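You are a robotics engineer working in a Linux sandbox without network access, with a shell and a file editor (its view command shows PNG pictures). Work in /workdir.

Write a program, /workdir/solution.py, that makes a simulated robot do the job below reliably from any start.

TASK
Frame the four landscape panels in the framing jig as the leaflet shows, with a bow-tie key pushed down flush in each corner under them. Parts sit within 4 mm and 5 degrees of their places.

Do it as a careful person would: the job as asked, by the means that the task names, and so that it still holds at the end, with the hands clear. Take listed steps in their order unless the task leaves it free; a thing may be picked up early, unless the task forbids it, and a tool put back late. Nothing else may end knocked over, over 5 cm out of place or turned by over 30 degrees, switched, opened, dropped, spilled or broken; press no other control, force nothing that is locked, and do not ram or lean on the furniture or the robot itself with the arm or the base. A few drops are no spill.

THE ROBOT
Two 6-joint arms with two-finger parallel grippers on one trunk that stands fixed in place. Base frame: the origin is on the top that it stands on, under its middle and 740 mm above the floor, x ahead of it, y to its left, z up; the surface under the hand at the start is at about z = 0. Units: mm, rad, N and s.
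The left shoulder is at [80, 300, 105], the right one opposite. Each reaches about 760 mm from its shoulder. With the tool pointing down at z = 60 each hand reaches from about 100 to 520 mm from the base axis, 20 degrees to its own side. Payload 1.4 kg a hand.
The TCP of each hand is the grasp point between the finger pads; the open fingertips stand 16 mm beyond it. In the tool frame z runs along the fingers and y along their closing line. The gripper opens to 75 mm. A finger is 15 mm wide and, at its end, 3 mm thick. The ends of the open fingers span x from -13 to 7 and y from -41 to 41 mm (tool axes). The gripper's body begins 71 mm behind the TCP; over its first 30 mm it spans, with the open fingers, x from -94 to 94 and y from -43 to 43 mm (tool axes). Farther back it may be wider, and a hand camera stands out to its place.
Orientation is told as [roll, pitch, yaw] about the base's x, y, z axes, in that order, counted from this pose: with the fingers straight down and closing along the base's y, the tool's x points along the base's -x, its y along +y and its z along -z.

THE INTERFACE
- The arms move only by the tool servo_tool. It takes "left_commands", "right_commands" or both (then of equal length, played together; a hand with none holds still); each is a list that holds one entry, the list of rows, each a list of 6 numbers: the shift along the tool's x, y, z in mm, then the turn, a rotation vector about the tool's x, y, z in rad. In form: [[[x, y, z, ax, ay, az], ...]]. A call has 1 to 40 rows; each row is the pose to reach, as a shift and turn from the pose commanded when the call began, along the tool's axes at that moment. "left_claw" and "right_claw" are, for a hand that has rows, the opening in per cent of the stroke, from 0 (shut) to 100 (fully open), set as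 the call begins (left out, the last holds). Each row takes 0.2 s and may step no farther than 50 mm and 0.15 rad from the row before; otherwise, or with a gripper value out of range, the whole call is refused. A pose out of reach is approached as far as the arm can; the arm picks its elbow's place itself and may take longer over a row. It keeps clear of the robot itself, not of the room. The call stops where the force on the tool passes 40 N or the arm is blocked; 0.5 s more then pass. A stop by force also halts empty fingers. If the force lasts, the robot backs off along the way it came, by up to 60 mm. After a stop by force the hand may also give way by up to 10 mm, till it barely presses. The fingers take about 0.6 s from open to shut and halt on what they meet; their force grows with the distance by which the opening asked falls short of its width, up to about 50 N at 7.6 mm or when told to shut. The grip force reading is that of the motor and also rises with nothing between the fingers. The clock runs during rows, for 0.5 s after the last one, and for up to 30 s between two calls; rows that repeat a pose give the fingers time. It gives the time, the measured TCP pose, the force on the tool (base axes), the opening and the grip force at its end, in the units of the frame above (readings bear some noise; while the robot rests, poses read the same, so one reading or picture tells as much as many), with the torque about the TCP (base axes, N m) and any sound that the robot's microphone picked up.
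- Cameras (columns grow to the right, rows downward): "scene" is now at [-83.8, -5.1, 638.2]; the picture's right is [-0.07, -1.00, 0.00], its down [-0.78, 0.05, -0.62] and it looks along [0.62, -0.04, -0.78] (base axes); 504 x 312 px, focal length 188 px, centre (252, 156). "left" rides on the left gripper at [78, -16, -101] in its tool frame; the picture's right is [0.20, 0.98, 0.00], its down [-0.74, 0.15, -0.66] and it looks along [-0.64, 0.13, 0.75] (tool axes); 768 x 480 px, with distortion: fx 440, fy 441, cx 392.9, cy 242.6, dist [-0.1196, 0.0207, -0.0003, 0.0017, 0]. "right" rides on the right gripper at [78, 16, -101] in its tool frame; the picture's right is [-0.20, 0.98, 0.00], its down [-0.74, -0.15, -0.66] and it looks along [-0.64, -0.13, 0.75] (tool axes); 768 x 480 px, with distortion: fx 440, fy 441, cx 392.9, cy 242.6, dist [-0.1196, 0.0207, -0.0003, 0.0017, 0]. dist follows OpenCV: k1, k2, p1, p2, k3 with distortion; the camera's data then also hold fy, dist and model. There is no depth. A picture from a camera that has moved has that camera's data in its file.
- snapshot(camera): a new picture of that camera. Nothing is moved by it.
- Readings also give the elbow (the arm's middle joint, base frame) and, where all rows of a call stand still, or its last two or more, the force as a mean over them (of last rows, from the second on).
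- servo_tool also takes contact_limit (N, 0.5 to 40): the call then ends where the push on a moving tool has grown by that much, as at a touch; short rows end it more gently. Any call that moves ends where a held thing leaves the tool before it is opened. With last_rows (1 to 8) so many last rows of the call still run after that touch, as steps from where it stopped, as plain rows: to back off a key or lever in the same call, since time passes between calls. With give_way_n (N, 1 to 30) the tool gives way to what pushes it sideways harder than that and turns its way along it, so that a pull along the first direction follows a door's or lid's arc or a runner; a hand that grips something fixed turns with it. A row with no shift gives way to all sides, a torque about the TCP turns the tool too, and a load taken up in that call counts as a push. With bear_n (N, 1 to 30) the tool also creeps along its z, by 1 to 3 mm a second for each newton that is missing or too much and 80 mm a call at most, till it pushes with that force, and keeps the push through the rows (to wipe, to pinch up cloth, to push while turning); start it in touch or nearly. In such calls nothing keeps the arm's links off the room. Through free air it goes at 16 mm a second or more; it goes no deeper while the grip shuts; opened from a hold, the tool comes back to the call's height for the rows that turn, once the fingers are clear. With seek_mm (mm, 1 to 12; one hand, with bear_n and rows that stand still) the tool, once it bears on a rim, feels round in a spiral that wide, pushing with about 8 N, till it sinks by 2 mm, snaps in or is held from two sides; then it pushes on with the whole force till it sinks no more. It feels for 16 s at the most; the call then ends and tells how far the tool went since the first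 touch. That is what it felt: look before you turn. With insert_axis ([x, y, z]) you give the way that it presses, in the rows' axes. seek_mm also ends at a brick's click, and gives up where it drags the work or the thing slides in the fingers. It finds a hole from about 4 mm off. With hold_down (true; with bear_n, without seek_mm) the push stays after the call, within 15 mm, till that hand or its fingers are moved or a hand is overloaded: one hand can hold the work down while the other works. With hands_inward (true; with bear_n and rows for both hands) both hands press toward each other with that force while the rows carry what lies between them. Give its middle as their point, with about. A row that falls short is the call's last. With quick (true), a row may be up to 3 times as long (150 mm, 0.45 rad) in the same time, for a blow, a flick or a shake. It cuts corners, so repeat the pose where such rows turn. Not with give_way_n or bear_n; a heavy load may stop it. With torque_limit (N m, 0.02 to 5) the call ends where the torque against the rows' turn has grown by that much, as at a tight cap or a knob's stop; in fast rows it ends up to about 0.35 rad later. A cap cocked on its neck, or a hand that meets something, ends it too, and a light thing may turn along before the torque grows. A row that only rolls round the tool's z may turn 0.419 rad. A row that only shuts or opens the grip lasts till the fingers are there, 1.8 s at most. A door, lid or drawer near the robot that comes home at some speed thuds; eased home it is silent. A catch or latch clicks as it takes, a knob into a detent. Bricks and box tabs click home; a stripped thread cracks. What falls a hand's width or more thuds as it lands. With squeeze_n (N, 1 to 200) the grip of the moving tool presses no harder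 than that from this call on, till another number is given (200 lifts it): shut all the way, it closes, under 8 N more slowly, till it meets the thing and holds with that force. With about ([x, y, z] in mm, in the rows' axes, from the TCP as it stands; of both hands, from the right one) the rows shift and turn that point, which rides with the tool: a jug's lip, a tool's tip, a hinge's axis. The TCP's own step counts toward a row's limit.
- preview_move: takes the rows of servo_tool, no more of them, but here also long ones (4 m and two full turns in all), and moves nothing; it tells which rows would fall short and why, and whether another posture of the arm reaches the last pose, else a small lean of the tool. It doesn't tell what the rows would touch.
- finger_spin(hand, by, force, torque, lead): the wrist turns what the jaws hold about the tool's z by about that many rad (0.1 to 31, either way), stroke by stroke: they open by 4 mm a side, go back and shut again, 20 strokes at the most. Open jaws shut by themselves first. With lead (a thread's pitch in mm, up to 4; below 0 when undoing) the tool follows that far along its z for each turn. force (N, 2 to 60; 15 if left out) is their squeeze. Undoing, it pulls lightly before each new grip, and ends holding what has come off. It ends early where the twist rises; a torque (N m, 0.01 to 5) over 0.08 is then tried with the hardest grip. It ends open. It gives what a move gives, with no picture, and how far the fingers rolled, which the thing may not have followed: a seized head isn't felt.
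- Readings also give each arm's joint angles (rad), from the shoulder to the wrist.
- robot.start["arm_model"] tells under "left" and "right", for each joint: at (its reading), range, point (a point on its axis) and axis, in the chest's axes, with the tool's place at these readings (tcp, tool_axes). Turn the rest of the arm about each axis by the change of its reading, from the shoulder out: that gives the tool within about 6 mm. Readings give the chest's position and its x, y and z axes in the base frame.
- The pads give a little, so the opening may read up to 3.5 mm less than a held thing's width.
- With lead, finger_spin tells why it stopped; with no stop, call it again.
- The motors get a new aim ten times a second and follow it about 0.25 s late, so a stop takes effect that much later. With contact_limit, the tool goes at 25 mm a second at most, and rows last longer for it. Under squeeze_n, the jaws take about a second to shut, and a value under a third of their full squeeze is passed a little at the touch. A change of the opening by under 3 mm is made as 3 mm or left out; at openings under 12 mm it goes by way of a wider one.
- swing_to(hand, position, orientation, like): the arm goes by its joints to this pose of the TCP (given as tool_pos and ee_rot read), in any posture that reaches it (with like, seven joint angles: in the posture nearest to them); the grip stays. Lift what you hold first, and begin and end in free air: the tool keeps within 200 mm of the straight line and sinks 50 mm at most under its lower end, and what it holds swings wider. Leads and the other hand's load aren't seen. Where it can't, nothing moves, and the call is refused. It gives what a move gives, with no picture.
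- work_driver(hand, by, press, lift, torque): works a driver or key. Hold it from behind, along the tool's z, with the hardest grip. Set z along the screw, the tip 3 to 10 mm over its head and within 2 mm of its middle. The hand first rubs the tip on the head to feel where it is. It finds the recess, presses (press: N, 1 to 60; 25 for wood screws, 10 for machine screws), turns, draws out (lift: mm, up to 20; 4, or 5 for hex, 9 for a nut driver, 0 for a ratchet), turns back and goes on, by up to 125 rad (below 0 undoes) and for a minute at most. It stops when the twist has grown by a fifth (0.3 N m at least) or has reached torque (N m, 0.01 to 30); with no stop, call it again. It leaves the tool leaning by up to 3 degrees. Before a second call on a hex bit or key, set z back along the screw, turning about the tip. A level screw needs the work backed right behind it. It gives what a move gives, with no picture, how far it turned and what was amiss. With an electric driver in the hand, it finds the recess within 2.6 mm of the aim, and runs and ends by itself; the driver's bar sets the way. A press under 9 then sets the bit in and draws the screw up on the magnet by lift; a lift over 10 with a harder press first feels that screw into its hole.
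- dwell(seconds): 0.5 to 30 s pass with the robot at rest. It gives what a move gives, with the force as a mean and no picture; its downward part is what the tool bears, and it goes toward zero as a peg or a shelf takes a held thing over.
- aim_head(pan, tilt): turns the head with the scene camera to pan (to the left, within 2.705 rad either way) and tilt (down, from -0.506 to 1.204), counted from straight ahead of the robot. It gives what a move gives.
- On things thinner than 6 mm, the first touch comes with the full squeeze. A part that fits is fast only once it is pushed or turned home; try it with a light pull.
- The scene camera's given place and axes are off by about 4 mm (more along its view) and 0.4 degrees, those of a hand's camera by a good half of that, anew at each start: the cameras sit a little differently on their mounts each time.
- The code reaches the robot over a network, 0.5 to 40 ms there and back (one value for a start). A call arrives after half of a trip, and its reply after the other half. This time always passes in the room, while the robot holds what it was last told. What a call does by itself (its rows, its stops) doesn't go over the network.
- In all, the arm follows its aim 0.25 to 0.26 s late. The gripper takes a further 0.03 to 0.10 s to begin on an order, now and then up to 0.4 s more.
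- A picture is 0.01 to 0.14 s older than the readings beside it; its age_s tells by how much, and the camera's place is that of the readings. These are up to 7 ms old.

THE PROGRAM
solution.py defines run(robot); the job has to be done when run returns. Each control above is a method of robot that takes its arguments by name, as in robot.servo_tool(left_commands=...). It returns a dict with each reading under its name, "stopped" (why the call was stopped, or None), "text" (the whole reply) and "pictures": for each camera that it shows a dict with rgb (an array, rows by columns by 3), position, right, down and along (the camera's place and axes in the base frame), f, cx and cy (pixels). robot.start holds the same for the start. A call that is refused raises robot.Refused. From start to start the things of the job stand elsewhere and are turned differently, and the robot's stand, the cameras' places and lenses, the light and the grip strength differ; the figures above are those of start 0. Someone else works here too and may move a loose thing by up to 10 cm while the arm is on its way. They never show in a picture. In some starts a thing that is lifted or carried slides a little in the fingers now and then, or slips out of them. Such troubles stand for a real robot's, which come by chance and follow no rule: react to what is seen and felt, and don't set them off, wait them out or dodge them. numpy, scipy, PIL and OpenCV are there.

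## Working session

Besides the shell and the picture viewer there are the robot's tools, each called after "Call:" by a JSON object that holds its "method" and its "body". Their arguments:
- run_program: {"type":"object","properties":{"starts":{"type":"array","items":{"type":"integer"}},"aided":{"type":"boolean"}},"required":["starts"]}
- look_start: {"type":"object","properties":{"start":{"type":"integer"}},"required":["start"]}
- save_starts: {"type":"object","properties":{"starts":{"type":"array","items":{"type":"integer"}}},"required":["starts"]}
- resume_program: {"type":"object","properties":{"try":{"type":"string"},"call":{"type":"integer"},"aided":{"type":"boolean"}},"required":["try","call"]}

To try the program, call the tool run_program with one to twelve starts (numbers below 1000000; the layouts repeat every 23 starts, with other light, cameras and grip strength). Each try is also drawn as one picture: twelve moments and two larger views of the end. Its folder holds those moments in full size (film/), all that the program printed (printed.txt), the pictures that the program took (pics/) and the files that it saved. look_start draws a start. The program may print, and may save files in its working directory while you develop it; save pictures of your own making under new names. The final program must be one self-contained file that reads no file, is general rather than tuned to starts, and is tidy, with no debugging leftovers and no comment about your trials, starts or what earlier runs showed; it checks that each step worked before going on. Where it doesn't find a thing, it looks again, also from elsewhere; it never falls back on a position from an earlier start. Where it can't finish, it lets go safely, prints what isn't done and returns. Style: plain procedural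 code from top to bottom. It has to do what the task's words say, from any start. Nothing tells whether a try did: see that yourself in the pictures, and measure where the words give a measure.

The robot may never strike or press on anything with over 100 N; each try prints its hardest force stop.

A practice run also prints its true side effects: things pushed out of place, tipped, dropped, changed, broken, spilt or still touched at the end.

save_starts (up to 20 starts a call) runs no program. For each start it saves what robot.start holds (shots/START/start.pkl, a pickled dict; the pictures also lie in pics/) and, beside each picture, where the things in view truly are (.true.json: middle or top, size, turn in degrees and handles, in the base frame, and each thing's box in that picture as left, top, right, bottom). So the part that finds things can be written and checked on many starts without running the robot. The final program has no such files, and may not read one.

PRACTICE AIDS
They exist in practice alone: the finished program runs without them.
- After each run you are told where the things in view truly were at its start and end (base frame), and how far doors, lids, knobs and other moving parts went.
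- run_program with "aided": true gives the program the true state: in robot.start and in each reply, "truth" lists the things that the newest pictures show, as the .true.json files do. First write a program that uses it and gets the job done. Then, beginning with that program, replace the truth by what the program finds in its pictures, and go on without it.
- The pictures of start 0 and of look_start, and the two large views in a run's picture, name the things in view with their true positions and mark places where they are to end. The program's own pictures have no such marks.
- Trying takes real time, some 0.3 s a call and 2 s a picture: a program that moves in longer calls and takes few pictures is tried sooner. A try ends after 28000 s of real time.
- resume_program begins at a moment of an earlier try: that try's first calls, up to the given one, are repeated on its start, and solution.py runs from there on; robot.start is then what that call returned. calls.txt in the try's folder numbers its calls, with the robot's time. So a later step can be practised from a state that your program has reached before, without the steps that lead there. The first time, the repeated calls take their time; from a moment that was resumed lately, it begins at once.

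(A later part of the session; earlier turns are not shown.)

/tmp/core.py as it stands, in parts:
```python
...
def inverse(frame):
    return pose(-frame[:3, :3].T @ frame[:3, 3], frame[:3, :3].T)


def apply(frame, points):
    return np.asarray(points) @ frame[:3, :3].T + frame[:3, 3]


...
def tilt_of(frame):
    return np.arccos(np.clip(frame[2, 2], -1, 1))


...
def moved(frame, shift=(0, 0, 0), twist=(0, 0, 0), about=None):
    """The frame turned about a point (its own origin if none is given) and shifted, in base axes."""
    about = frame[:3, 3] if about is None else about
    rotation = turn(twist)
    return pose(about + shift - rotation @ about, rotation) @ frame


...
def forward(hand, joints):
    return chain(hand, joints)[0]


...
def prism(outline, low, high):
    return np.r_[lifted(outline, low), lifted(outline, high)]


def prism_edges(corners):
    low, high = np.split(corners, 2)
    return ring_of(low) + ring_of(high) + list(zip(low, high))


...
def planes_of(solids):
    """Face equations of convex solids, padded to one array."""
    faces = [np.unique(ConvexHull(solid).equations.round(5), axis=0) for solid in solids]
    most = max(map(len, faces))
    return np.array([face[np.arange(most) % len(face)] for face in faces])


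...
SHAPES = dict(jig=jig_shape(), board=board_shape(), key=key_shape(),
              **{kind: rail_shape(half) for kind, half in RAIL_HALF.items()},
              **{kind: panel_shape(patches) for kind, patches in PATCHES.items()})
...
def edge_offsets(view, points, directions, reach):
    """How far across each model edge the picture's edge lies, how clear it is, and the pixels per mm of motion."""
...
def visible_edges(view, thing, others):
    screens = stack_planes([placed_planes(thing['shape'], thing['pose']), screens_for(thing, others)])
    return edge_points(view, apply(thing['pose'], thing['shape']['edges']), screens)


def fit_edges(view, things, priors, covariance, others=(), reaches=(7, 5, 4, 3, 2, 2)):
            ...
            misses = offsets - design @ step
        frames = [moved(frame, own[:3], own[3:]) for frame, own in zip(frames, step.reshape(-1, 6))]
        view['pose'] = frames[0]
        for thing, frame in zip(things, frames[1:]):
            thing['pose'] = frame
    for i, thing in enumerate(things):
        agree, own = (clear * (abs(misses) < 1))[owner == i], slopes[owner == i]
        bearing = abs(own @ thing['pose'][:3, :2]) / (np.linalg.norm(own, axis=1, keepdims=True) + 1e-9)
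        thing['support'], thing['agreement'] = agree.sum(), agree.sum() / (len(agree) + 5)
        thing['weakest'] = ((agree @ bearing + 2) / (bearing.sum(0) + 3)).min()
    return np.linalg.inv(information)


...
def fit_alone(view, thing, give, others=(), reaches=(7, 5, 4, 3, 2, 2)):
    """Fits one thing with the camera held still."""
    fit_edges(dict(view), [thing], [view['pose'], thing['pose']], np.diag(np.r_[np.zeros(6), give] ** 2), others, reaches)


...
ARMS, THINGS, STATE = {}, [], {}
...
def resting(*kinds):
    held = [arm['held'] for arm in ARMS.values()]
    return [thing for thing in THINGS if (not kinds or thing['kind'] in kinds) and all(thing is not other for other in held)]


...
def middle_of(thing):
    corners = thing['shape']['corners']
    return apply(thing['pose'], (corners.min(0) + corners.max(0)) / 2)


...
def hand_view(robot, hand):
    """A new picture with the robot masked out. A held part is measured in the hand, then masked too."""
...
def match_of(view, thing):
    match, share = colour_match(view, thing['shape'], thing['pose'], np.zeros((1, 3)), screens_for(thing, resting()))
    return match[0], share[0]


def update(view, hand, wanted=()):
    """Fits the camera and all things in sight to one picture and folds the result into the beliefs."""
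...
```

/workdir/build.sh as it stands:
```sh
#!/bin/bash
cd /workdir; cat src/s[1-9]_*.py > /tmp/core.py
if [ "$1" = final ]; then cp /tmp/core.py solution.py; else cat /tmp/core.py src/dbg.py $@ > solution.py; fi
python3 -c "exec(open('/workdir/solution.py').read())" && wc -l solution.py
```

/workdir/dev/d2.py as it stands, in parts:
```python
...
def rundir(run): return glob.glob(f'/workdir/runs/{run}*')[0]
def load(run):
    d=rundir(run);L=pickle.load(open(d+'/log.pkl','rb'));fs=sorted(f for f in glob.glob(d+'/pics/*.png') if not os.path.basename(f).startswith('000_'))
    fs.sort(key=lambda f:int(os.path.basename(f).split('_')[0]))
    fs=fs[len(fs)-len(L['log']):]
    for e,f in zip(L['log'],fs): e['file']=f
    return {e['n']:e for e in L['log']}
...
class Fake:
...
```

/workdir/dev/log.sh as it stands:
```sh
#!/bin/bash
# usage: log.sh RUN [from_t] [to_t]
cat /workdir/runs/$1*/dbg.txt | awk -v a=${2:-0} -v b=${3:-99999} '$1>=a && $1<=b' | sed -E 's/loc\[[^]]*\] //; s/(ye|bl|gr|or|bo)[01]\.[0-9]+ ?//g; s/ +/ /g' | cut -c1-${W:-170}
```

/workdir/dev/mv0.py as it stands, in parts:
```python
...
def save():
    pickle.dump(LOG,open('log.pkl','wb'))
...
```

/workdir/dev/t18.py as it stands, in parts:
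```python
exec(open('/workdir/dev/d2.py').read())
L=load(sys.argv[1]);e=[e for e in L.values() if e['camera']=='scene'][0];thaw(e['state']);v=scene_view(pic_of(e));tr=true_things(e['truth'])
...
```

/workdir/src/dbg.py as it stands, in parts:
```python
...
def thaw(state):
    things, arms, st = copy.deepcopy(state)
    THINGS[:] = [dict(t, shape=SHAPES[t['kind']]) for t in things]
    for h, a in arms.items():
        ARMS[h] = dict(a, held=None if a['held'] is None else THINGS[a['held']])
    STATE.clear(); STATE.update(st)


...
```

Call:
{"method": "resume_program", "body": {"try": "018_start28", "call": 171, "aided": true}}

```text
start 28: the program ran to its end; ended at 454 s after 103 calls; force stops 0; side effects: none; picture: runs/019_start28/film.png
truly, at the start (base frame, mm): framing jig middle [315.0, -150.0, 13.0], turned -90.0 degrees; long frame rail middle [297.0, 88.0, 27.0], turned -1.0 degrees; short frame rail middle [417.0, 240.0, 27.0], turned 89.0 degrees; bow-tie key middle [191.0, 159.0, 16.0], turned 33.0 degrees; bow-tie key middle [217.0, 333.0, 16.0], turned 168.0 degrees; long frame rail middle [303.0, -386.0, 27.0], turned 176.0 degrees; short frame rail middle [410.0, -547.0, 27.0], turned 86.0 degrees; bow-tie key middle [153.0, -468.0, 16.0], turned -3.0 degrees; bow-tie key middle [151.0, -549.0, 16.0], turned 19.0 degrees; green landscape panel middle [328.0, -532.0, 21.0], turned 173.0 degrees; yellow landscape panel middle [251.0, 233.0, 21.0], turned -2.0 degrees; orange landscape panel middle [214.0, -608.0, 21.0], turned -9.0 degrees; blue landscape panel middle [333.0, 265.0, 21.0], turned -7.0 degrees; moulding board middle [299.0, 202.0, 5.0], turned -91.0 degrees; framing leaflet middle [629.0, -293.0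, 133.0], turned -88.0 degrees; picture board middle [295.0, -500.0, 5.0], turned -94.0 degrees
truly, at the end (base frame, mm): framing jig middle [315.0, -150.0, 13.0], turned -90.0 degrees; long frame rail middle [390.0, -150.0, 32.0], turned 90.0 degrees; short frame rail middle [316.0, -30.0, 32.0], turned 180.0 degrees; bow-tie key middle [249.0, -38.0, 36.0], turned -141.0 degrees; bow-tie key middle [217.0, 333.0, 16.0], turned 168.0 degrees; long frame rail middle [241.0, -149.0, 32.0], turned -90.0 degrees; short frame rail middle [314.0, -270.0, 32.0], turned 0.0 degrees; bow-tie key middle [153.0, -468.0, 16.0], turned -3.0 degrees; bow-tie key middle [249.0, -261.0, 36.0], turned 127.0 degrees; green landscape panel middle [328.0, -532.0, 21.0], turned 173.0 degrees; yellow landscape panel middle [251.0, 233.0, 21.0], turned -2.0 degrees; orange landscape panel middle [214.0, -608.0, 21.0], turned -9.0 degrees; blue landscape panel middle [333.0, 265.0, 21.0], turned -7.0 degrees; moulding board middle [299.0, 202.0, 5.0], turned -91.0 degrees
truly, parts that move: titanium white pail handle turns from -126 (shut) to 126 (open) degrees: 126 at the start, 126 to 126 on the way, 126 at the end
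sim 454 s, real 482 s, calls 103
```

```bash
cd /workdir && W=200 dev/log.sh 019_start28 0 700; ls runs/019_start28/*.pkl
```

```text
 0.0 PLAN key [ 157. -552.] right final [ 252. -264.] pitch 0 cost 0.2 open 42
 304.8 look 2 r ke0.80
 311.1 look 6 r ke0.68
 317.6 look 10 r ke0.69
 320.7 look 13 r | held 0.61
 320.7 picked w 22.7 grip err [-0.3 0.6 1.0 -0.6 -0.2 0.1]
 324.7 look 15 r lo0.93 sh0.90 sh0.94 lo0.90 | held 0.60 off[-0.6 0.4 55.6 -1.6 0.3 -0.4]
 331.0 look 18 r ji0.67 lo0.90 sh0.92 sh0.73 lo0.90 | held 0.68 off[-1.0 1.5 20.8 12.8 0.1 -0.1]
 334.0 ease [-0.3 1.3 14.3 11.4 -0.1 -0.0] aim [-0.8 2.0 14.9 11.5 -0.0 0.0] F [-0.8 0.2 0.5]
 336.5 ease [0.9 0.0 14.5 11.8 -0.2 0.2] aim [-0.8 -1.5 13.4 11.5 -0.0 0.0] F [-1.3 0.8 1.9]
 339.9 ease [0.0 -0.2 13.3 0.4 -0.2 -0.0] aim [-0.8 -0.4 12.0 -0.0 -0.0 0.0] F [ 0.3 -0.7 1.4]
 339.9 look 22 r ji0.71 lo0.83 sh0.77 | held 0.60 off[0.7 0.5 13.3 1.3 -0.2 -0.1]
 339.9 force 2 z 12.376289634176214
 342.5 ease [0.8 0.4 13.2 0.2 -0.3 0.0] aim [-0.7 0.4 12.8 0.0 -0.0 -0.0] F [-1. 0. 1.8]
 342.5 look 24 r ji0.71 lo0.83 sh0.76 sh0.68 | held 0.66 off[0.7 0.5 13.0 -0.0 -0.7 0.0]
 342.5 force 4 z 12.254758323731167
 345.1 ease [1.3 0.5 12.6 -0.1 -0.4 -0.1] aim [-0.7 0.6 12.5 0.0 -0.0 -0.0] F [-1.6 0.1 3. ]
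 345.1 look 26 r ji0.72 lo0.83 sh0.76 sh0.71 | held 0.65 off[0.7 0.6 12.8 -0.2 -0.6 0.1]
 345.1 force 7 z 12.085891576108118
 347.9 ease [0.8 0.9 12.6 -0.0 -0.4 0.1] aim [-0.7 0.7 12.3 -0.0 0.0 -0.0] F [2.1 0.7 9.6]
 347.9 look 28 r ji0.73 lo0.82 sh0.74 sh0.70 | held 0.66 off[0.9 0.8 12.4 0.0 -0.6 0.0]
 347.9 force 10 z 11.821130137225904
 350.3 ease [0.4 1.0 12.5 -0.1 -0.3 0.4] aim [-0.7 0.7 11.9 -0.0 -0.0 0.0] F [ 2.4 0.1 10.7]
 350.3 look 30 r ji0.73 lo0.84 sh0.79 sh0.76 | held 0.66 off[1.0 1.0 12.3 -0.0 -0.5 -0.0]
 350.3 force 14 z 11.729945088209629
 352.8 ease [0.6 1.4 12.1 0.0 -0.4 0.4] aim [-0.7 0.7 11.8 0.0 0.0 -0.0] F [-0.8 -1.2 14. ]
 352.8 look 32 r ji0.73 lo0.83 sh0.78 sh0.81 | held 0.68 off[1.1 1.2 12.1 -0.2 -0.6 0.3]
 352.8 force 18 z 11.649413338245264
 355.2 ease [1.6 1.1 11.9 -0.2 -0.6 0.2] aim [-0.6 0.7 11.6 0.0 0.0 -0.0] F [ 0.8 -0.3 18.4]
 355.2 look 34 r ji0.72 lo0.85 sh0.76 sh0.85 | held 0.68 off[1.2 1.3 12.0 -0.4 -0.9 0.4]
 355.2 force 22 z 11.572915175546914
 357.7 ease [1.7 1.3 12.0 -0.0 -0.7 0.2] aim [-0.6 0.7 11.5 0.0 -0.0 -0.0] F [ 0. 0.3 22.9]
 357.7 look 36 r ji0.72 lo0.86 sh0.84 | held 0.68 off[1.3 1.5 11.8 -0.3 -0.8 0.1]
 357.7 force 26 z 11.434745714178568
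 360.2 ease [1.3 1.6 11.1 0.1 -0.5 0.3] aim [-0.6 0.7 11.3 0.0 -0.0 -0.0] F [ 0.4 0.9 27.2]
 360.2 look 38 r ji0.74 lo0.85 sh0.86 | held 0.67 off[1.5 1.7 11.9 0.5 -0.6 -0.1]
 360.2 force 30 z 11.501737607643168
 362.8 ease [0.7 -0.2 9.9 -0.3 -0.3 0.3] aim [-0.5 0.8 11.4 0.0 -0.0 0.0] F [ 0.3 0.8 28.5]
 362.8 look 40 r ji0.73 lo0.86 sh0.79 sh0.83 | held 0.67 off[1.7 1.8 11.8 -0.4 -0.6 0.5]
 365.5 ease [2.5 2.0 15.4 0.3 -0.9 0.1] aim [-0.5 0.8 11.8 0.0 -0.0 -0.0] F [2. 0.2 5. ]
 365.5 look 42 r lo0.84 sh0.86 | held 0.63 off[1.3 0.2 12.4 -0.3 -0.4 -0.0]
 367.4 look 44 r ji0.71 lo0.83 
 369.1 look 46 r ji0.76 lo0.88 sh0.83 sh0.85 lo0.84 
 372.1 look 49 r ji0.75 lo0.92 sh0.84 lo0.94 
 372.1 DONE key call 49
 372.1 PLAN key [195. 157.] right final [251. -38.] pitch 9 cost 0.9 open 42
 376.2 look 51 r ke0.71
 382.9 look 55 r ke0.73
 385.6 look 57 r ke0.67
 392.1 look 61 r ke0.66
 395.5 look 64 r | held 0.61
 395.5 picked w 22.7 grip err [-0.4 1.7 2.7 -1.4 -0.2 0.1]
 400.9 look 66 r ji0.83 lo0.90 sh0.96 lo0.93 | held 0.54 off[-0.5 0.6 51.7 -3.1 0.4 -0.2]
 409.9 look 70 r ji0.71 sh0.93 lo0.95 | held 0.51 off[-0.8 2.1 17.8 12.2 0.6 -0.3]
 412.9 look 72 r ji0.73 lo0.80 sh0.94 lo0.93 | held 0.59 off[-0.7 2.4 19.8 11.8 -0.0 0.0]
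 416.1 ease [-0.6 1.6 15.4 11.5 0.1 0.1] aim [-0.8 1.8 14.3 11.5 0.0 0.0] F [-0.8 -0.6 -0.1]
 418.7 ease [-1.0 -1.6 13.8 11.5 0.0 -0.1] aim [-0.8 -1.7 12.8 11.5 0.0 0.0] F [ 0.3 0.4 -0.1]
 422.0 ease [-2.0 -1.2 11.7 0.3 0.1 0.1] aim [-0.8 -0.5 11.4 -0.0 0.0 0.0] F [1.8 4.5 0. ]
 422.0 look 76 r ji0.81 lo0.84 sh0.91 lo0.89 | held 0.49 off[-0.8 -1.4 11.9 0.3 -0.0 0.2]
 422.0 force 2 z 11.42957315373927
 424.6 ease [-0.1 -0.4 11.0 0.3 -0.0 0.0] aim [-0.7 -0.0 11.4 -0.0 0.0 -0.0] F [-1.9 -0.6 -0.4]
 424.6 look 78 r ji0.82 lo0.82 sh0.93 lo0.92 | held 0.50 off[-0.4 -0.4 11.0 0.2 -0.1 -0.0]
 424.6 force 4 z 10.487745122489606
 427.1 ease [-0.6 -0.9 10.7 0.2 -0.3 0.3] aim [-0.7 -0.0 10.5 0.0 0.0 0.0] F [0.5 0.4 3.5]
 427.1 look 80 r ji0.81 lo0.83 sh0.94 lo0.90 | held 0.51 off[-0.3 -0.4 10.8 0.1 -0.4 0.1]
 427.1 force 7 z 10.30241520366559
 429.8 ease [-0.4 -0.4 10.7 0.2 0.2 -0.0] aim [-0.7 -0.0 10.3 -0.0 0.0 -0.0] F [1. 2.3 6.9]
 429.8 look 82 r ji0.82 lo0.80 sh0.94 lo0.89 | held 0.51 off[-0.4 -0.3 10.7 0.1 0.0 -0.0]
 429.8 force 10 z 10.22545446475375
 432.4 ease [-0.4 -0.6 10.5 0.3 -0.1 0.3] aim [-0.6 -0.0 10.2 0.0 -0.0 0.0] F [-0.7 -1.5 8.6]
 432.4 look 84 r ji0.82 lo0.83 sh0.94 lo0.91 | held 0.50 off[-0.4 -0.2 10.6 0.2 -0.0 0.1]
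 432.4 force 14 z 10.031906262186784
 435.0 ease [-0.4 -0.4 10.3 0.1 0.1 0.2] aim [-0.6 -0.1 10.1 0.0 0.0 -0.0] F [ 0.4 0.5 12.7]
 435.0 look 86 r ji0.81 lo0.80 sh0.94 lo0.92 | held 0.50 off[-0.4 -0.1 10.4 0.2 0.1 0.1]
 435.0 force 18 z 9.83937964883825
 437.6 ease [-0.4 0.2 9.9 0.4 0.1 0.2] aim [-0.6 -0.1 9.9 0.0 0.0 -0.0] F [ 0.8 0.4 16.7]
 437.6 look 88 r ji0.81 lo0.82 sh0.94 lo0.91 | held 0.51 off[-0.4 0.1 10.1 0.3 0.0 0.1]
 437.6 force 22 z 9.603650891226302
 440.2 ease [-0.6 1.4 9.5 0.6 -0.2 -0.1] aim [-0.6 -0.1 9.6 0.0 -0.0 0.0] F [-0.7 -0.1 19.9]
 440.2 look 90 r ji0.82 lo0.81 sh0.94 lo0.92 | held 0.52 off[-0.5 0.1 10.0 0.5 -0.2 0.1]
 440.2 force 26 z 9.53324521369727
 442.8 ease [0.7 0.7 8.8 0.4 -0.2 0.2] aim [-0.6 -0.1 9.5 -0.0 -0.0 0.0] F [-0.9 -0.5 24. ]
 442.8 look 92 r ji0.82 lo0.83 sh0.93 lo0.91 | held 0.43 off[-0.6 0.2 10.0 0.4 -0.0 0.3]
 442.8 force 30 z 9.517975772831882
 445.4 ease [0.5 0.4 6.2 0.7 -0.5 0.2] aim [-0.6 -0.0 9.5 -0.0 0.0 -0.0] F [-1.9 -0.3 27.2]
 445.4 look 94 r ji0.84 lo0.81 sh0.93 lo0.91 | held 0.51 off[-0.7 0.4 9.8 0.6 -0.1 0.4]
 448.2 ease [-3.3 -1.9 16.2 -0.1 1.1 0.3] aim [-0.6 -0.0 9.8 -0.0 -0.0 -0.0] F [-0.4 -0.3 2. ]
 448.2 look 96 r ji0.82 lo0.82 | held 0.48 off[-0.8 0.3 10.3 0.1 -0.1 0.0]
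 449.7 look 98 r ji0.81 sh0.93 lo0.86 | off[-0.8 0.3 10.3 0.1 -0.1 0.0]
 451.2 look 100 r ji0.87 lo0.85 sh0.95 lo0.92 | off[-0.9 0.3 10.3 0.1 -0.1 0.0]
 454.1 look 103 r ji0.88 lo0.83 sh0.95 sh0.88 lo0.95 | off[-0.9 0.3 10.3 0.1 -0.1 -0.0]
 454.1 DONE key call 103
 454.1 left errors [-0.6 0.5 -0.56 1.36 -0.4 1.32] [ 3.64 0.04 -1.24]
 454.1 right errors [ 1.55 -0.05 0.34 -2.7 4. 2.95] [-4.9 -0.79 2.17]
runs/019_start28/log.pkl
runs/019_start28/state_100.pkl
runs/019_start28/state_103.pkl
runs/019_start28/state_22.pkl
runs/019_start28/state_46.pkl
runs/019_start28/state_49.pkl
runs/019_start28/state_76.pkl
```

```bash
cd /workdir && python3 - <<'EOF'
import pickle, numpy as np
L=pickle.load(open('runs/019_start28/log.pkl','rb'))['log']
for e in L:
    if e['n'] in (18,22,40,44,46,49,72,76,94,100,103):
        for t in e['truth']:
            if 'key' in t['name'] or e['n'] in (49,103):
                print(e['n'],{k:v for k,v in t.items() if k not in('box',)})
EOF
ls runs/019_start28/pics | head -100 | tr '\n' ' '
```

```text
18 {'name': 'bow-tie key', 'centre': [191.0, 159.0, 16.0], 'size': [24.0, 14.0, 15.0], 'yaw': 33.0, 'tilt': 0, 'foot_top_z': [9.0, 24.0]}
18 {'name': 'bow-tie key', 'centre': [217.0, 333.0, 16.0], 'size': [24.0, 14.0, 15.0], 'yaw': 168.0, 'tilt': 0, 'foot_top_z': [9.0, 24.0]}
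18 {'name': 'bow-tie key', 'centre': [153.0, -468.0, 16.0], 'size': [24.0, 14.0, 15.0], 'yaw': -3.0, 'tilt': 0, 'foot_top_z': [9.0, 24.0]}
18 {'name': 'bow-tie key', 'centre': [245.0, -263.0, 46.0], 'size': [24.0, 14.0, 15.0], 'yaw': 136.0, 'tilt': 11, 'foot_top_z': [38.0, 55.0]}
22 {'name': 'bow-tie key', 'centre': [191.0, 159.0, 16.0], 'size': [24.0, 14.0, 15.0], 'yaw': 33.0, 'tilt': 0, 'foot_top_z': [9.0, 24.0]}
22 {'name': 'bow-tie key', 'centre': [217.0, 333.0, 16.0], 'size': [24.0, 14.0, 15.0], 'yaw': 168.0, 'tilt': 0, 'foot_top_z': [9.0, 24.0]}
22 {'name': 'bow-tie key', 'centre': [153.0, -468.0, 16.0], 'size': [24.0, 14.0, 15.0], 'yaw': -3.0, 'tilt': 0, 'foot_top_z': [9.0, 24.0]}
22 {'name': 'bow-tie key', 'centre': [247.0, -264.0, 39.0], 'size': [24.0, 14.0, 15.0], 'yaw': 136.0, 'tilt': 1, 'foot_top_z': [32.0, 47.0]}
40 {'name': 'bow-tie key', 'centre': [191.0, 159.0, 16.0], 'size': [24.0, 14.0, 15.0], 'yaw': 33.0, 'tilt': 0, 'foot_top_z': [9.0, 24.0]}
40 {'name': 'bow-tie key', 'centre': [217.0, 333.0, 16.0], 'size': [24.0, 14.0, 15.0], 'yaw': 168.0, 'tilt': 0, 'foot_top_z': [9.0, 24.0]}
40 {'name': 'bow-tie key', 'centre': [153.0, -468.0, 16.0], 'size': [24.0, 14.0, 15.0], 'yaw': -3.0, 'tilt': 0, 'foot_top_z': [9.0, 24.0]}
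40 {'name': 'bow-tie key', 'centre': [248.0, -264.0, 39.0], 'size': [24.0, 14.0, 15.0], 'yaw': 137.0, 'tilt': 2, 'foot_top_z': [31.0, 47.0]}
44 {'name': 'bow-tie key', 'centre': [191.0, 159.0, 16.0], 'size': [24.0, 14.0, 15.0], 'yaw': 33.0, 'tilt': 0, 'foot_top_z': [9.0, 24.0]}
44 {'name': 'bow-tie key', 'centre': [217.0, 333.0, 16.0], 'size': [24.0, 14.0, 15.0], 'yaw': 168.0, 'tilt': 0, 'foot_top_z': [9.0, 24.0]}
44 {'name': 'bow-tie key', 'centre': [153.0, -468.0, 16.0], 'size': [24.0, 14.0, 15.0], 'yaw': -3.0, 'tilt': 0, 'foot_top_z': [9.0, 24.0]}
44 {'name': 'bow-tie key', 'centre': [247.0, -265.0, 39.0], 'size': [24.0, 14.0, 15.0], 'yaw': 137.0, 'tilt': 5, 'foot_top_z': [31.0, 47.0]}
46 {'name': 'bow-tie key', 'centre': [191.0, 159.0, 16.0], 'size': [24.0, 14.0, 15.0], 'yaw': 33.0, 'tilt': 0, 'foot_top_z': [9.0, 24.0]}
46 {'name': 'bow-tie key', 'centre': [217.0, 333.0, 16.0], 'size': [24.0, 14.0, 15.0], 'yaw': 168.0, 'tilt': 0, 'foot_top_z': [9.0, 24.0]}
46 {'name': 'bow-tie key', 'centre': [153.0, -468.0, 16.0], 'size': [24.0, 14.0, 15.0], 'yaw': -3.0, 'tilt': 0, 'foot_top_z': [9.0, 24.0]}
46 {'name': 'bow-tie key', 'centre': [247.0, -265.0, 39.0], 'size': [24.0, 14.0, 15.0], 'yaw': 137.0, 'tilt': 6, 'foot_top_z': [31.0, 47.0]}
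49 {'name': 'framing jig', 'centre': [315.0, -150.0, 13.0], 'size': [324.0, 234.0, 26.0], 'yaw': -90.0, 'tilt': 0, 'foot_top_z': [0.0, 26.0]}
49 {'name': 'long frame rail', 'centre': [390.0, -150.0, 32.0], 'size': [286.0, 48.0, 36.0], 'yaw': 90.0, 'tilt': 0, 'foot_top_z': [14.0, 50.0]}
49 {'name': 'short frame rail', 'centre': [315.0, -30.0, 32.0], 'size': [196.0, 48.0, 36.0], 'yaw': -180.0, 'tilt': 0, 'foot_top_z': [14.0, 50.0]}
49 {'name': 'bow-tie key', 'centre': [191.0, 159.0, 16.0], 'size': [24.0, 14.0, 15.0], 'yaw': 33.0, 'tilt': 0, 'foot_top_z': [9.0, 24.0]}
49 {'name': 'bow-tie key', 'centre': [217.0, 333.0, 16.0], 'size': [24.0, 14.0, 15.0], 'yaw': 168.0, 'tilt': 0, 'foot_top_z': [9.0, 24.0]}
49 {'name': 'long frame rail', 'centre': [241.0, -149.0, 32.0], 'size': [286.0, 48.0, 36.0], 'yaw': -90.0, 'tilt': 0, 'foot_top_z': [14.0, 50.0]}
49 {'name': 'short frame rail', 'centre': [314.0, -270.0, 32.0], 'size': [196.0, 48.0, 36.0], 'yaw': 0.0, 'tilt': 0, 'foot_top_z': [14.0, 50.0]}
49 {'name': 'bow-tie key', 'centre': [153.0, -468.0, 16.0], 'size': [24.0, 14.0, 15.0], 'yaw': -3.0, 'tilt': 0, 'foot_top_z': [9.0, 24.0]}
49 {'name': 'bow-tie key', 'centre': [247.0, -265.0, 39.0], 'size': [24.0, 14.0, 15.0], 'yaw': 137.0, 'tilt': 6, 'foot_top_z': [31.0, 47.0]}
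49 {'name': 'green landscape panel', 'centre': [328.0, -532.0, 21.0], 'size': [50.0, 152.0, 24.0], 'yaw': 173.0, 'tilt': 0, 'foot_top_z': [9.0, 33.0]}
49 {'name': 'yellow landscape panel', 'centre': [251.0, 233.0, 21.0], 'size': [50.0, 152.0, 24.0], 'yaw': -2.0, 'tilt': 0, 'foot_top_z': [9.0, 33.0]}
49 {'name': 'orange landscape panel', 'centre': [214.0, -608.0, 21.0], 'size': [50.0, 152.0, 24.0], 'yaw': -9.0, 'tilt': 0, 'foot_top_z': [9.0, 33.0]}
49 {'name': 'blue landscape panel', 'centre': [333.0, 265.0, 21.0], 'size': [50.0, 152.0, 24.0], 'yaw': -7.0, 'tilt': 0, 'foot_top_z': [9.0, 33.0]}
49 {'name': 'picture board', 'centre': [295.0, -500.0, 5.0], 'size': [290.0, 310.0, 9.0], 'yaw': -94.0, 'tilt': 0, 'foot_top_z': [0.0, 9.0]}
49 {'name': 'framing leaflet', 'centre': [629.0, -293.0, 133.0], 'size': [420.0, 193.0, 265.0], 'yaw': -88.0, 'tilt': 0, 'foot_top_z': [0.0, 265.0]}
72 {'name': 'bow-tie key', 'centre': [246.0, -34.0, 47.0], 'size': [24.0, 14.0, 15.0], 'yaw': -134.0, 'tilt': 11, 'foot_top_z': [38.0, 56.0]}
72 {'name': 'bow-tie key', 'centre': [217.0, 333.0, 16.0], 'size': [24.0, 14.0, 15.0], 'yaw': 168.0, 'tilt': 0, 'foot_top_z': [9.0, 24.0]}
72 {'name': 'bow-tie key', 'centre': [153.0, -468.0, 16.0], 'size': [24.0, 14.0, 15.0], 'yaw': -3.0, 'tilt': 0, 'foot_top_z': [9.0, 24.0]}
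72 {'name': 'bow-tie key', 'centre': [247.0, -265.0, 39.0], 'size': [24.0, 14.0, 15.0], 'yaw': 137.0, 'tilt': 6, 'foot_top_z': [31.0, 47.0]}
76 {'name': 'bow-tie key', 'centre': [245.0, -33.0, 40.0], 'size': [24.0, 14.0, 15.0], 'yaw': -134.0, 'tilt': 0, 'foot_top_z': [33.0, 48.0]}
76 {'name': 'bow-tie key', 'centre': [217.0, 333.0, 16.0], 'size': [24.0, 14.0, 15.0], 'yaw': 168.0, 'tilt': 0, 'foot_top_z': [9.0, 24.0]}
76 {'name': 'bow-tie key', 'centre': [153.0, -468.0, 16.0], 'size': [24.0, 14.0, 15.0], 'yaw': -3.0, 'tilt': 0, 'foot_top_z': [9.0, 24.0]}
76 {'name': 'bow-tie key', 'centre': [247.0, -265.0, 39.0], 'size': [24.0, 14.0, 15.0], 'yaw': 137.0, 'tilt': 6, 'foot_top_z': [31.0, 47.0]}
94 {'name': 'bow-tie key', 'centre': [246.0, -33.0, 39.0], 'size': [24.0, 14.0, 15.0], 'yaw': -134.0, 'tilt': 0, 'foot_top_z': [32.0, 47.0]}
94 {'name': 'bow-tie key', 'centre': [217.0, 333.0, 16.0], 'size': [24.0, 14.0, 15.0], 'yaw': 168.0, 'tilt': 0, 'foot_top_z': [9.0, 24.0]}
94 {'name': 'bow-tie key', 'centre': [153.0, -468.0, 16.0], 'size': [24.0, 14.0, 15.0], 'yaw': -3.0, 'tilt': 0, 'foot_top_z': [9.0, 24.0]}
94 {'name': 'bow-tie key', 'centre': [249.0, -261.0, 36.0], 'size': [24.0, 14.0, 15.0], 'yaw': 127.0, 'tilt': 46, 'foot_top_z': [25.0, 47.0]}
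100 {'name': 'bow-tie key', 'centre': [249.0, -38.0, 36.0], 'size': [24.0, 14.0, 15.0], 'yaw': -141.0, 'tilt': 47, 'foot_top_z': [25.0, 47.0]}
100 {'name': 'bow-tie key', 'centre': [217.0, 333.0, 16.0], 'size': [24.0, 14.0, 15.0], 'yaw': 168.0, 'tilt': 0, 'foot_top_z': [9.0, 24.0]}
100 {'name': 'bow-tie key', 'centre': [153.0, -468.0, 16.0], 'size': [24.0, 14.0, 15.0], 'yaw': -3.0, 'tilt': 0, 'foot_top_z': [9.0, 24.0]}
100 {'name': 'bow-tie key', 'centre': [249.0, -261.0, 36.0], 'size': [24.0, 14.0, 15.0], 'yaw': 127.0, 'tilt': 46, 'foot_top_z': [25.0, 47.0]}
103 {'name': 'framing jig', 'centre': [315.0, -150.0, 13.0], 'size': [324.0, 234.0, 26.0], 'yaw': -90.0, 'tilt': 0, 'foot_top_z': [0.0, 26.0]}
103 {'name': 'long frame rail', 'centre': [390.0, -150.0, 32.0], 'size': [286.0, 48.0, 36.0], 'yaw': 90.0, 'tilt': 0, 'foot_top_z': [14.0, 50.0]}
103 {'name': 'short frame rail', 'centre': [316.0, -30.0, 32.0], 'size': [196.0, 48.0, 36.0], 'yaw': 180.0, 'tilt': 0, 'foot_top_z': [14.0, 50.0]}
103 {'name': 'bow-tie key', 'centre': [249.0, -38.0, 36.0], 'size': [24.0, 14.0, 15.0], 'yaw': -141.0, 'tilt': 47, 'foot_top_z': [25.0, 47.0]}
103 {'name': 'bow-tie key', 'centre': [217.0, 333.0, 16.0], 'size': [24.0, 14.0, 15.0], 'yaw': 168.0, 'tilt': 0, 'foot_top_z': [9.0, 24.0]}
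103 {'name': 'long frame rail', 'centre': [241.0, -149.0, 32.0], 'size': [286.0, 48.0, 36.0], 'yaw': -90.0, 'tilt': 0, 'foot_top_z': [14.0, 50.0]}
103 {'name': 'short frame rail', 'centre': [314.0, -270.0, 32.0], 'size': [196.0, 48.0, 36.0], 'yaw': 0.0, 'tilt': 0, 'foot_top_z': [14.0, 50.0]}
103 {'name': 'bow-tie key', 'centre': [153.0, -468.0, 16.0], 'size': [24.0, 14.0, 15.0], 'yaw': -3.0, 'tilt': 0, 'foot_top_z': [9.0, 24.0]}
103 {'name': 'bow-tie key', 'centre': [249.0, -261.0, 36.0], 'size': [24.0, 14.0, 15.0], 'yaw': 127.0, 'tilt': 46, 'foot_top_z': [25.0, 47.0]}
103 {'name': 'green landscape panel', 'centre': [328.0, -532.0, 21.0], 'size': [50.0, 152.0, 24.0], 'yaw': 173.0, 'tilt': 0, 'foot_top_z': [9.0, 33.0]}
103 {'name': 'yellow landscape panel', 'centre': [251.0, 233.0, 21.0], 'size': [50.0, 152.0, 24.0], 'yaw': -2.0, 'tilt': 0, 'foot_top_z': [9.0, 33.0]}
103 {'name': 'orange landscape panel', 'centre': [214.0, -608.0, 21.0], 'size': [50.0, 152.0, 24.0], 'yaw': -9.0, 'tilt': 0, 'foot_top_z': [9.0, 33.0]}
103 {'name': 'blue landscape panel', 'centre': [333.0, 265.0, 21.0], 'size': [50.0, 152.0, 24.0], 'yaw': -7.0, 'tilt': 0, 'foot_top_z': [9.0, 33.0]}
103 {'name': 'moulding board', 'centre': [299.0, 202.0, 5.0], 'size': [290.0, 310.0, 9.0], 'yaw': -91.0, 'tilt': 0, 'foot_top_z': [0.0, 9.0]}
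201_right.json 201_right.png 203_right.json 203_right.png 208_right.json 208_right.png 212_right.json 212_right.png 215_right.json 215_right.png 218_right.json 218_right.png 221_right.json 221_right.png 225_right.json 225_right.png 228_right.json 228_right.png 230_right.json 230_right.png 232_right.json 232_right.png 234_right.json 234_right.png 236_right.json 236_right.png 238_right.json 238_right.png 240_right.json 240_right.png 242_right.json 242_right.png 245_right.json 245_right.png 247_right.json 247_right.png 249_right.json 249_right.png 251_right.json 251_right.png 254_right.json 254_right.png 256_right.json 256_right.png 261_right.json 261_right.png 263_right.json 263_right.png 267_right.json 267_right.png 270_right.json 270_right.png 272_right.json 272_right.png 277_right.json 277_right.png 279_right.json 279_right.png 283_right.json 283_right.png 285_right.json 285_right.png 288_right.json 288_right.png 290_right.json 290_right.png 292_right.json 292_right.png 294_right.json 294_right.png 296_right.json 296_right.png 298_right.json 298_right.png 300_right.json 300_right.png 302_right.json 302_right.png 304_right.json 304_right.png 307_right.json 307_right.png 309_right.json 309_right.png 312_right.json 312_right.png 
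```

```bash
cd /workdir && cat dev/d2.py && python3 - <<'EOF'
from PIL import Image
import numpy as np
fs=['208','212','215','218','263','267','270','277']
W=Image.new('RGB',(4*480,2*480))
for i,f in enumerate(fs):
    im=np.array(Image.open(f'/workdir/runs/019_start28/pics/{f}_right.png').convert('RGB'))[::-1,::-1]
    im=(255*(im/255.)**0.5).astype(np.uint8)
    W.paste(Image.fromarray(im).crop((300,200,460,360)).resize((480,480),Image.BICUBIC),((i%4)*480,(i//4)*480))
W.save('/workdir/pics/m1.png')
EOF
```

```text
import json,sys,glob,os
exec(open('/tmp/core.py').read());exec(open('/workdir/src/dbg.py').read())
def true_things(tr):
    out=[]
    for t in tr:
        k=KIND.get(t['name'].split()[0])
        if k and 'leaflet' not in t['name'] and ('board' in t['name'] or k!='board'):
            T=level(*t['centre'],np.radians(t['yaw']))@pose([0,0,-t['size'][2]/2]);out.append(dict(kind=k,shape=SHAPES[k],pose=T,tilt=t.get('tilt',0)))
    return out
def sheet(ims,out='/workdir/pics/m1.png',cols=3,scale=1.):
    h,w=ims[0].shape[:2];w=int(w*scale);h=int(h*scale)
    W=Image.new('RGB',(w*cols,h*((len(ims)+cols-1)//cols)))
    for i,im in enumerate(ims): W.paste(Image.fromarray(np.ascontiguousarray(im)).resize((w,h),Image.LANCZOS),((i%cols)*w,(i//cols)*h))
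    W.save(out)
def rundir(run): return glob.glob(f'/workdir/runs/{run}*')[0]
def load(run):
    d=rundir(run);L=pickle.load(open(d+'/log.pkl','rb'));fs=sorted(f for f in glob.glob(d+'/pics/*.png') if not os.path.basename(f).startswith('000_'))
    fs.sort(key=lambda f:int(os.path.basename(f).split('_')[0]))
    fs=fs[len(fs)-len(L['log']):]
    for e,f in zip(L['log'],fs): e['file']=f
    return {e['n']:e for e in L['log']}
def pic_of(e): return dict(e['pic'],rgb=np.array(Image.open(e['file']).convert('RGB')))
class Fake:
    def __init__(s,e): s.e=e
    def snapshot(s,camera): return dict(pictures={camera:pic_of(s.e)})
```

View /workdir/pics/m1.png

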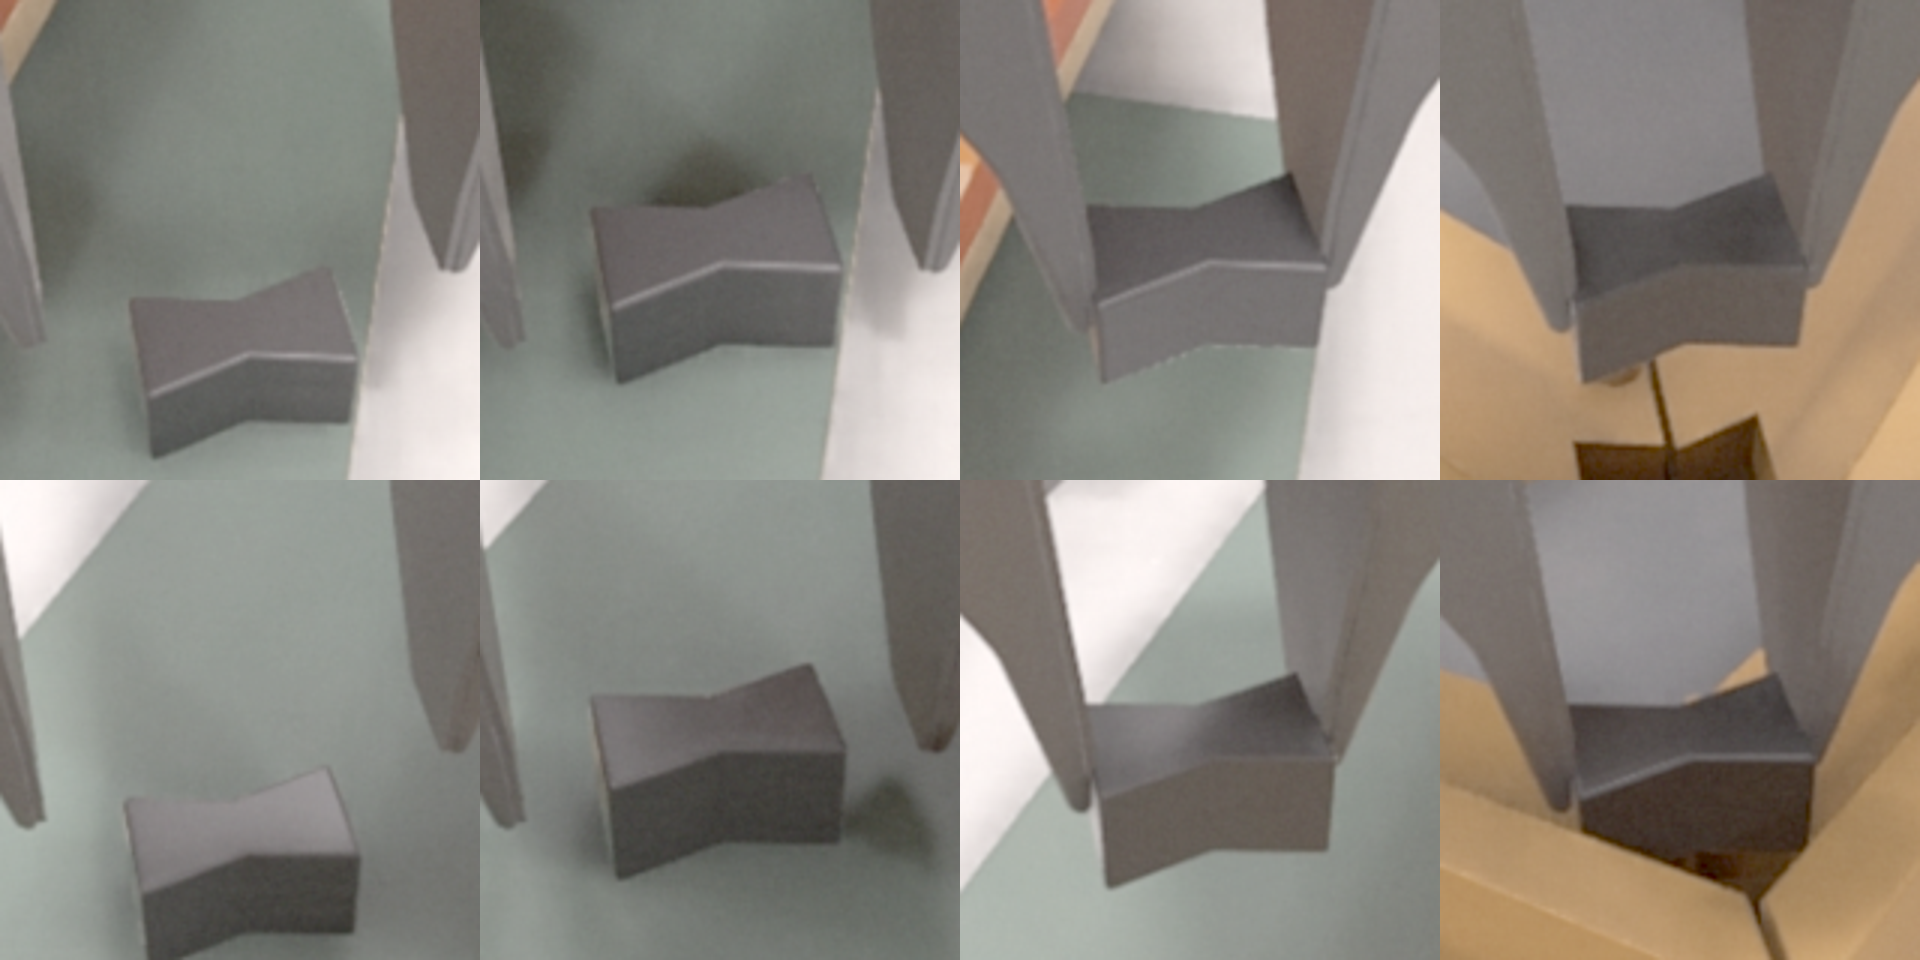

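```bash
cd /workdir && ./build.sh >/dev/null && cat > dev/t20.py <<'EOF'
exec(open('/workdir/dev/d2.py').read())
# apparent key shape from resting close-ups
def kshape(p):
    a,b,w,h=p
    outline=[(a,b),(0,w),(-a,b),(-a,-b),(0,-w),(a,-b)]
    lo=(15-h)/2
    solids=[prism(outline[1:5],lo,lo+h),prism(outline[4:]+outline[:2],lo,lo+h)]
    return dict(SHAPES['key'],planes=planes_of(solids),edges=np.array(prism_edges(prism(outline,lo,lo+h))),solids=solids)
data=[]
for run in ('018_start24','019_start28'):
    L=load(run)
    for n,e in L.items():
        if e['camera']=='scene': continue
        thaw(e['state']);hand=e['camera']
        if ARMS[hand]['held'] is not None or hand not in STATE['white'] or not THINGS: continue
        view=hand_view(Fake(e),hand);kin=moved(forward(hand,ARMS[hand]['joints']+ARMS[hand]['errors'][:6]),ARMS[hand]['errors'][6:])@ARMS[hand]['mount']
        ks=[k for k in resting('key') if np.linalg.norm(k['pose'][:3,3]-view['pose'][:3,3])<230 and tilt_of(k['pose'])<.1 and k['pose'][2,3]<12]
        if not ks: continue
        update(view,hand,ks)
        for k in ks:
            if k['seen'] and match_of(view,k)[1]>.9: data.append((run,n,view,k['pose'].copy(),kin,ARMS[hand]['joints'].copy(),hand))
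pickle.dump([(r,n,{k:v for k,v in view.items() if k not in('maps','tone')},p,kin,j,h) for r,n,view,p,kin,j,h in data],open('/tmp/keys.pkl','wb'))
print(len(data))
p=np.array([12,7,4.1,15.])
for it in range(4):
    A=np.zeros((4,4));B=np.zeros(4);res=[]
    sh=kshape(p)
    for run,n,view,P,kin,j,h in data:
        t=dict(kind='key',shape=sh,pose=P)
        fit_alone(view,t,[8,8,8,.004,.004,.1],reaches=(4,3,2,2,2,2))
        pts,dirs=visible_edges(view,t,[])
        off,clear,sl=edge_offsets(view,pts,dirs,2)
        loc=apply(inverse(t['pose']),pts);R=t['pose'][:3,:3]
        fx=abs(loc[:,0])/p[0];sy=np.sign(loc[:,1]);onside=abs(abs(loc[:,1])-(p[2]+(p[1]-p[2])*fx))<.05
        D=np.zeros((len(pts),4,3));D[:,0,0]=loc[:,0]/p[0];D[:,1,1]=np.where(onside,sy*fx,loc[:,1]/p[1]);D[:,2,1]=np.where(onside,sy*(1-fx),0);D[:,3,2]=(loc[:,2]-7.5)/p[3]
        J=np.einsum('npk,nk->np',D@R.T,sl);X=np.c_[sl,np.cross(pts-t['pose'][:3,3],sl)[:,2]]
        w=clear/(1+(off/.7)**2)
        H=np.linalg.solve((X.T*w)@X,(X.T*w));Jr=J-X@(H@J);o=off-X@(H@off)
        A+=(Jr.T*w)@Jr;B+=(Jr.T*w)@o;res.append((t['agreement'],np.linalg.norm(t['pose'][:3,3]-view['pose'][:3,3])))
    d=np.linalg.solve(A[1:,1:],B[1:]);print(p,np.mean(res,0),d);p[1:]+=d
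EOF
python3 dev/t20.py
```

```text
20
[12.   7.   4.1 15. ] [  0.76 173.53] [-0.08 -0.19 -0.26]
[12.    6.92  3.91 14.74] [  0.81 172.67] [-0.05 -0.06 -0.08]
[12.    6.87  3.85 14.66] [  0.81 172.2 ] [-0.02 -0.02 -0.03]
[12.    6.85  3.83 14.63] [  0.81 172.  ] [-0.01 -0.01 -0.01]
```

```bash
cd /workdir && cat > dev/t21.py <<'EOF'
exec(open('/workdir/dev/d2.py').read())
exec('def kshape'+open('/workdir/dev/t20.py').read().split('def kshape')[1].split('data=[]')[0])
data=pickle.load(open('/tmp/keys.pkl','rb'));sh=kshape([12,6.85,3.83,14.62])
groups={}
for run,n,view,P,kin,j,h in data:
    t=dict(kind='key',shape=sh,pose=P)
    fit_alone(view,t,[8,8,8,.004,.004,.1],reaches=(4,3,2,2,2,2))
    v=apply(inverse(view['pose']),middle_of(t))
    groups.setdefault((run,h,tuple((P[:2,3]/25).round())),[]).append((n,v,j,t['agreement'],t['pose'][2,3]-P[2,3]))
for (run,h,_),g in groups.items():
    thaw(pickle.load(open(rundir(run)+'/log.pkl','rb'))['final']);a=ARMS[h]
    if len(g)<3: continue
    C=[moved(forward(h,j+a['errors'][:6]),a['errors'][6:])@a['mount'] for n,v,j,_,_ in g]
    o=np.array([c[:3,3] for c in C]);d=np.array([c[:3,:3]@x[1] for c,x in zip(C,g)])
    s=-((o-o.mean(0))*(d-d.mean(0))).sum()/((d-d.mean(0))**2).sum()
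    print(run,h,[x[0] for x in g],np.linalg.norm(d,axis=1).round(),'s %.3f'%s,'z',(o+d)[:,2]-7.5,'dz',np.array([x[4] for x in g]))
EOF
python3 dev/t21.py; W=150 dev/log.sh 018_start24 | grep -E "PLAN|picked|DONE|PRINT"
```

```text
018_start24 left [14, 279, 283] [223. 208. 202.] s 0.993 z [7.2  8.55 8.2 ] dz [0.57 0.8  0.25]
018_start24 right [214, 218, 222] [192. 151. 138.] s 0.996 z [0.87 0.96 1.01] dz [0.68 0.58 0.51]
018_start24 left [275, 279, 283] [182. 155. 142.] s 0.976 z [5.27 6.06 6.7 ] dz [-0.31 -0.01  0.59]
018_start24 right [327, 331, 334, 338] [172. 148. 150. 138.] s 0.995 z [8.04 8.29 8.19 8.11] dz [0.6  0.91 0.73 0.56]
019_start28 right [2, 6, 10] [184. 156. 141.] s 0.999 z [11.3  10.92 11.43] dz [0.8  0.78 1.  ]
019_start28 right [51, 55, 57, 61] [185. 156. 156. 141.] s 0.947 z [ 7.97  8.93  8.41 10.93] dz [-0.81 -0.28 -0.26  2.06]
 71.3 PLAN long [ 315. -369.] right final [ 242. -150.] pitch 9 cost 0.1 open 27.8
 83.7 picked w 9.6 grip err [-0.2 0.2 -0.8 -0.1 -0.4 -0.1]
 136.9 DONE long call 73
 136.9 PLAN long [325. 89.] right final [ 390. -153.] pitch 17 cost 0.4 open 27.8
 151.8 picked w 9.6 grip err [-1.6 0.2 -2.4 -0.2 -0.2 0.1]
 188.6 DONE long call 109
 188.6 PLAN short [432. 273.] left final [318. -33.] pitch 17 cost 0.8 open 27.8
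 211.1 picked w 9.2 grip err [0.2 0.2 -0.4 -0.3 -0.1 -0.1]
 251.1 DONE short call 147
 251.1 PLAN short [ 446. -568.] right relay [ 110. -125.] pitch 26 cost 5.3 open 27.8
 275.5 picked w 9.2 grip err [-1.2 0.2 1.1 -0.7 -0.2 0.1]
 290.2 PLAN short [ 110. -121.] right final [ 314. -273.] pitch 0 cost 0.9 open 27.8
 308.4 picked w 9.2 grip err [-0.2 0.3 -1.3 -0.8 -0.0 -0.0]
 360.5 DONE short call 212
 360.5 PLAN key [ 140. -538.] right final [ 246. -264.] pitch 9 cost 0.0 open 42
 382.0 picked w 22.9 grip err [-0.2 -0.2 -1.1 -1.9 0.1 0.1]
 458.4 PRINT the key does not go into its notches
 469.4 PLAN key [209. 176.] left final [249. -39.] pitch 9 cost 0.0 open 42
 494.8 picked w 22.9 grip err [0.0 -1.1 0.2 2.1 -0.4 0.2]
 544.4 DONE key call 314
 544.4 PLAN key [ 190. -489.] right final [ 381. -267.] pitch 9 cost 0.0 open 42
 555.2 PRINT there is no way to move the key part as it seems to lie
 559.3 PRINT the right arm was stopped: stopped in row 8 (right hand): the arm was blocked (arm near the robot's body); the commanded pose is now the 
 572.6 PRINT there is no way to move the key part as it seems to lie
 586.7 PLAN key [ 193. -490.] right final [ 246. -265.] pitch 9 cost 0.0 open 42
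 613.8 picked w 22.9 grip err [-0.0 -0.2 0.9 -0.4 -0.3 0.5]
 666.1 DONE key call 368
 666.1 PRINT there is no way to move the key part as it seems to lie
 680.4 PRINT there is no way to move the key part as it seems to lie
 694.0 PRINT there is no way to move the key part as it seems to lie
 709.6 PRINT there is no way to move the key part as it seems to lie
 723.1 PRINT there is no way to move the key part as it seems to lie
 725.6 PRINT there is no way to move the key part as it seems to lie
 728.0 PRINT there is no way to move the key part as it seems to lie
 741.5 PRINT there is no way to move the key part as it seems to lie
 755.1 PRINT there is no way to move the key part as it seems to lie
 770.9 PRINT there is no way to move the key part as it seems to lie
 770.9 PRINT The run crashed 770.9 line 1808, in run | (globals().get('experiment') or real_run)(spy) | line 1647, in run | bring(robot, kind) | line 
```

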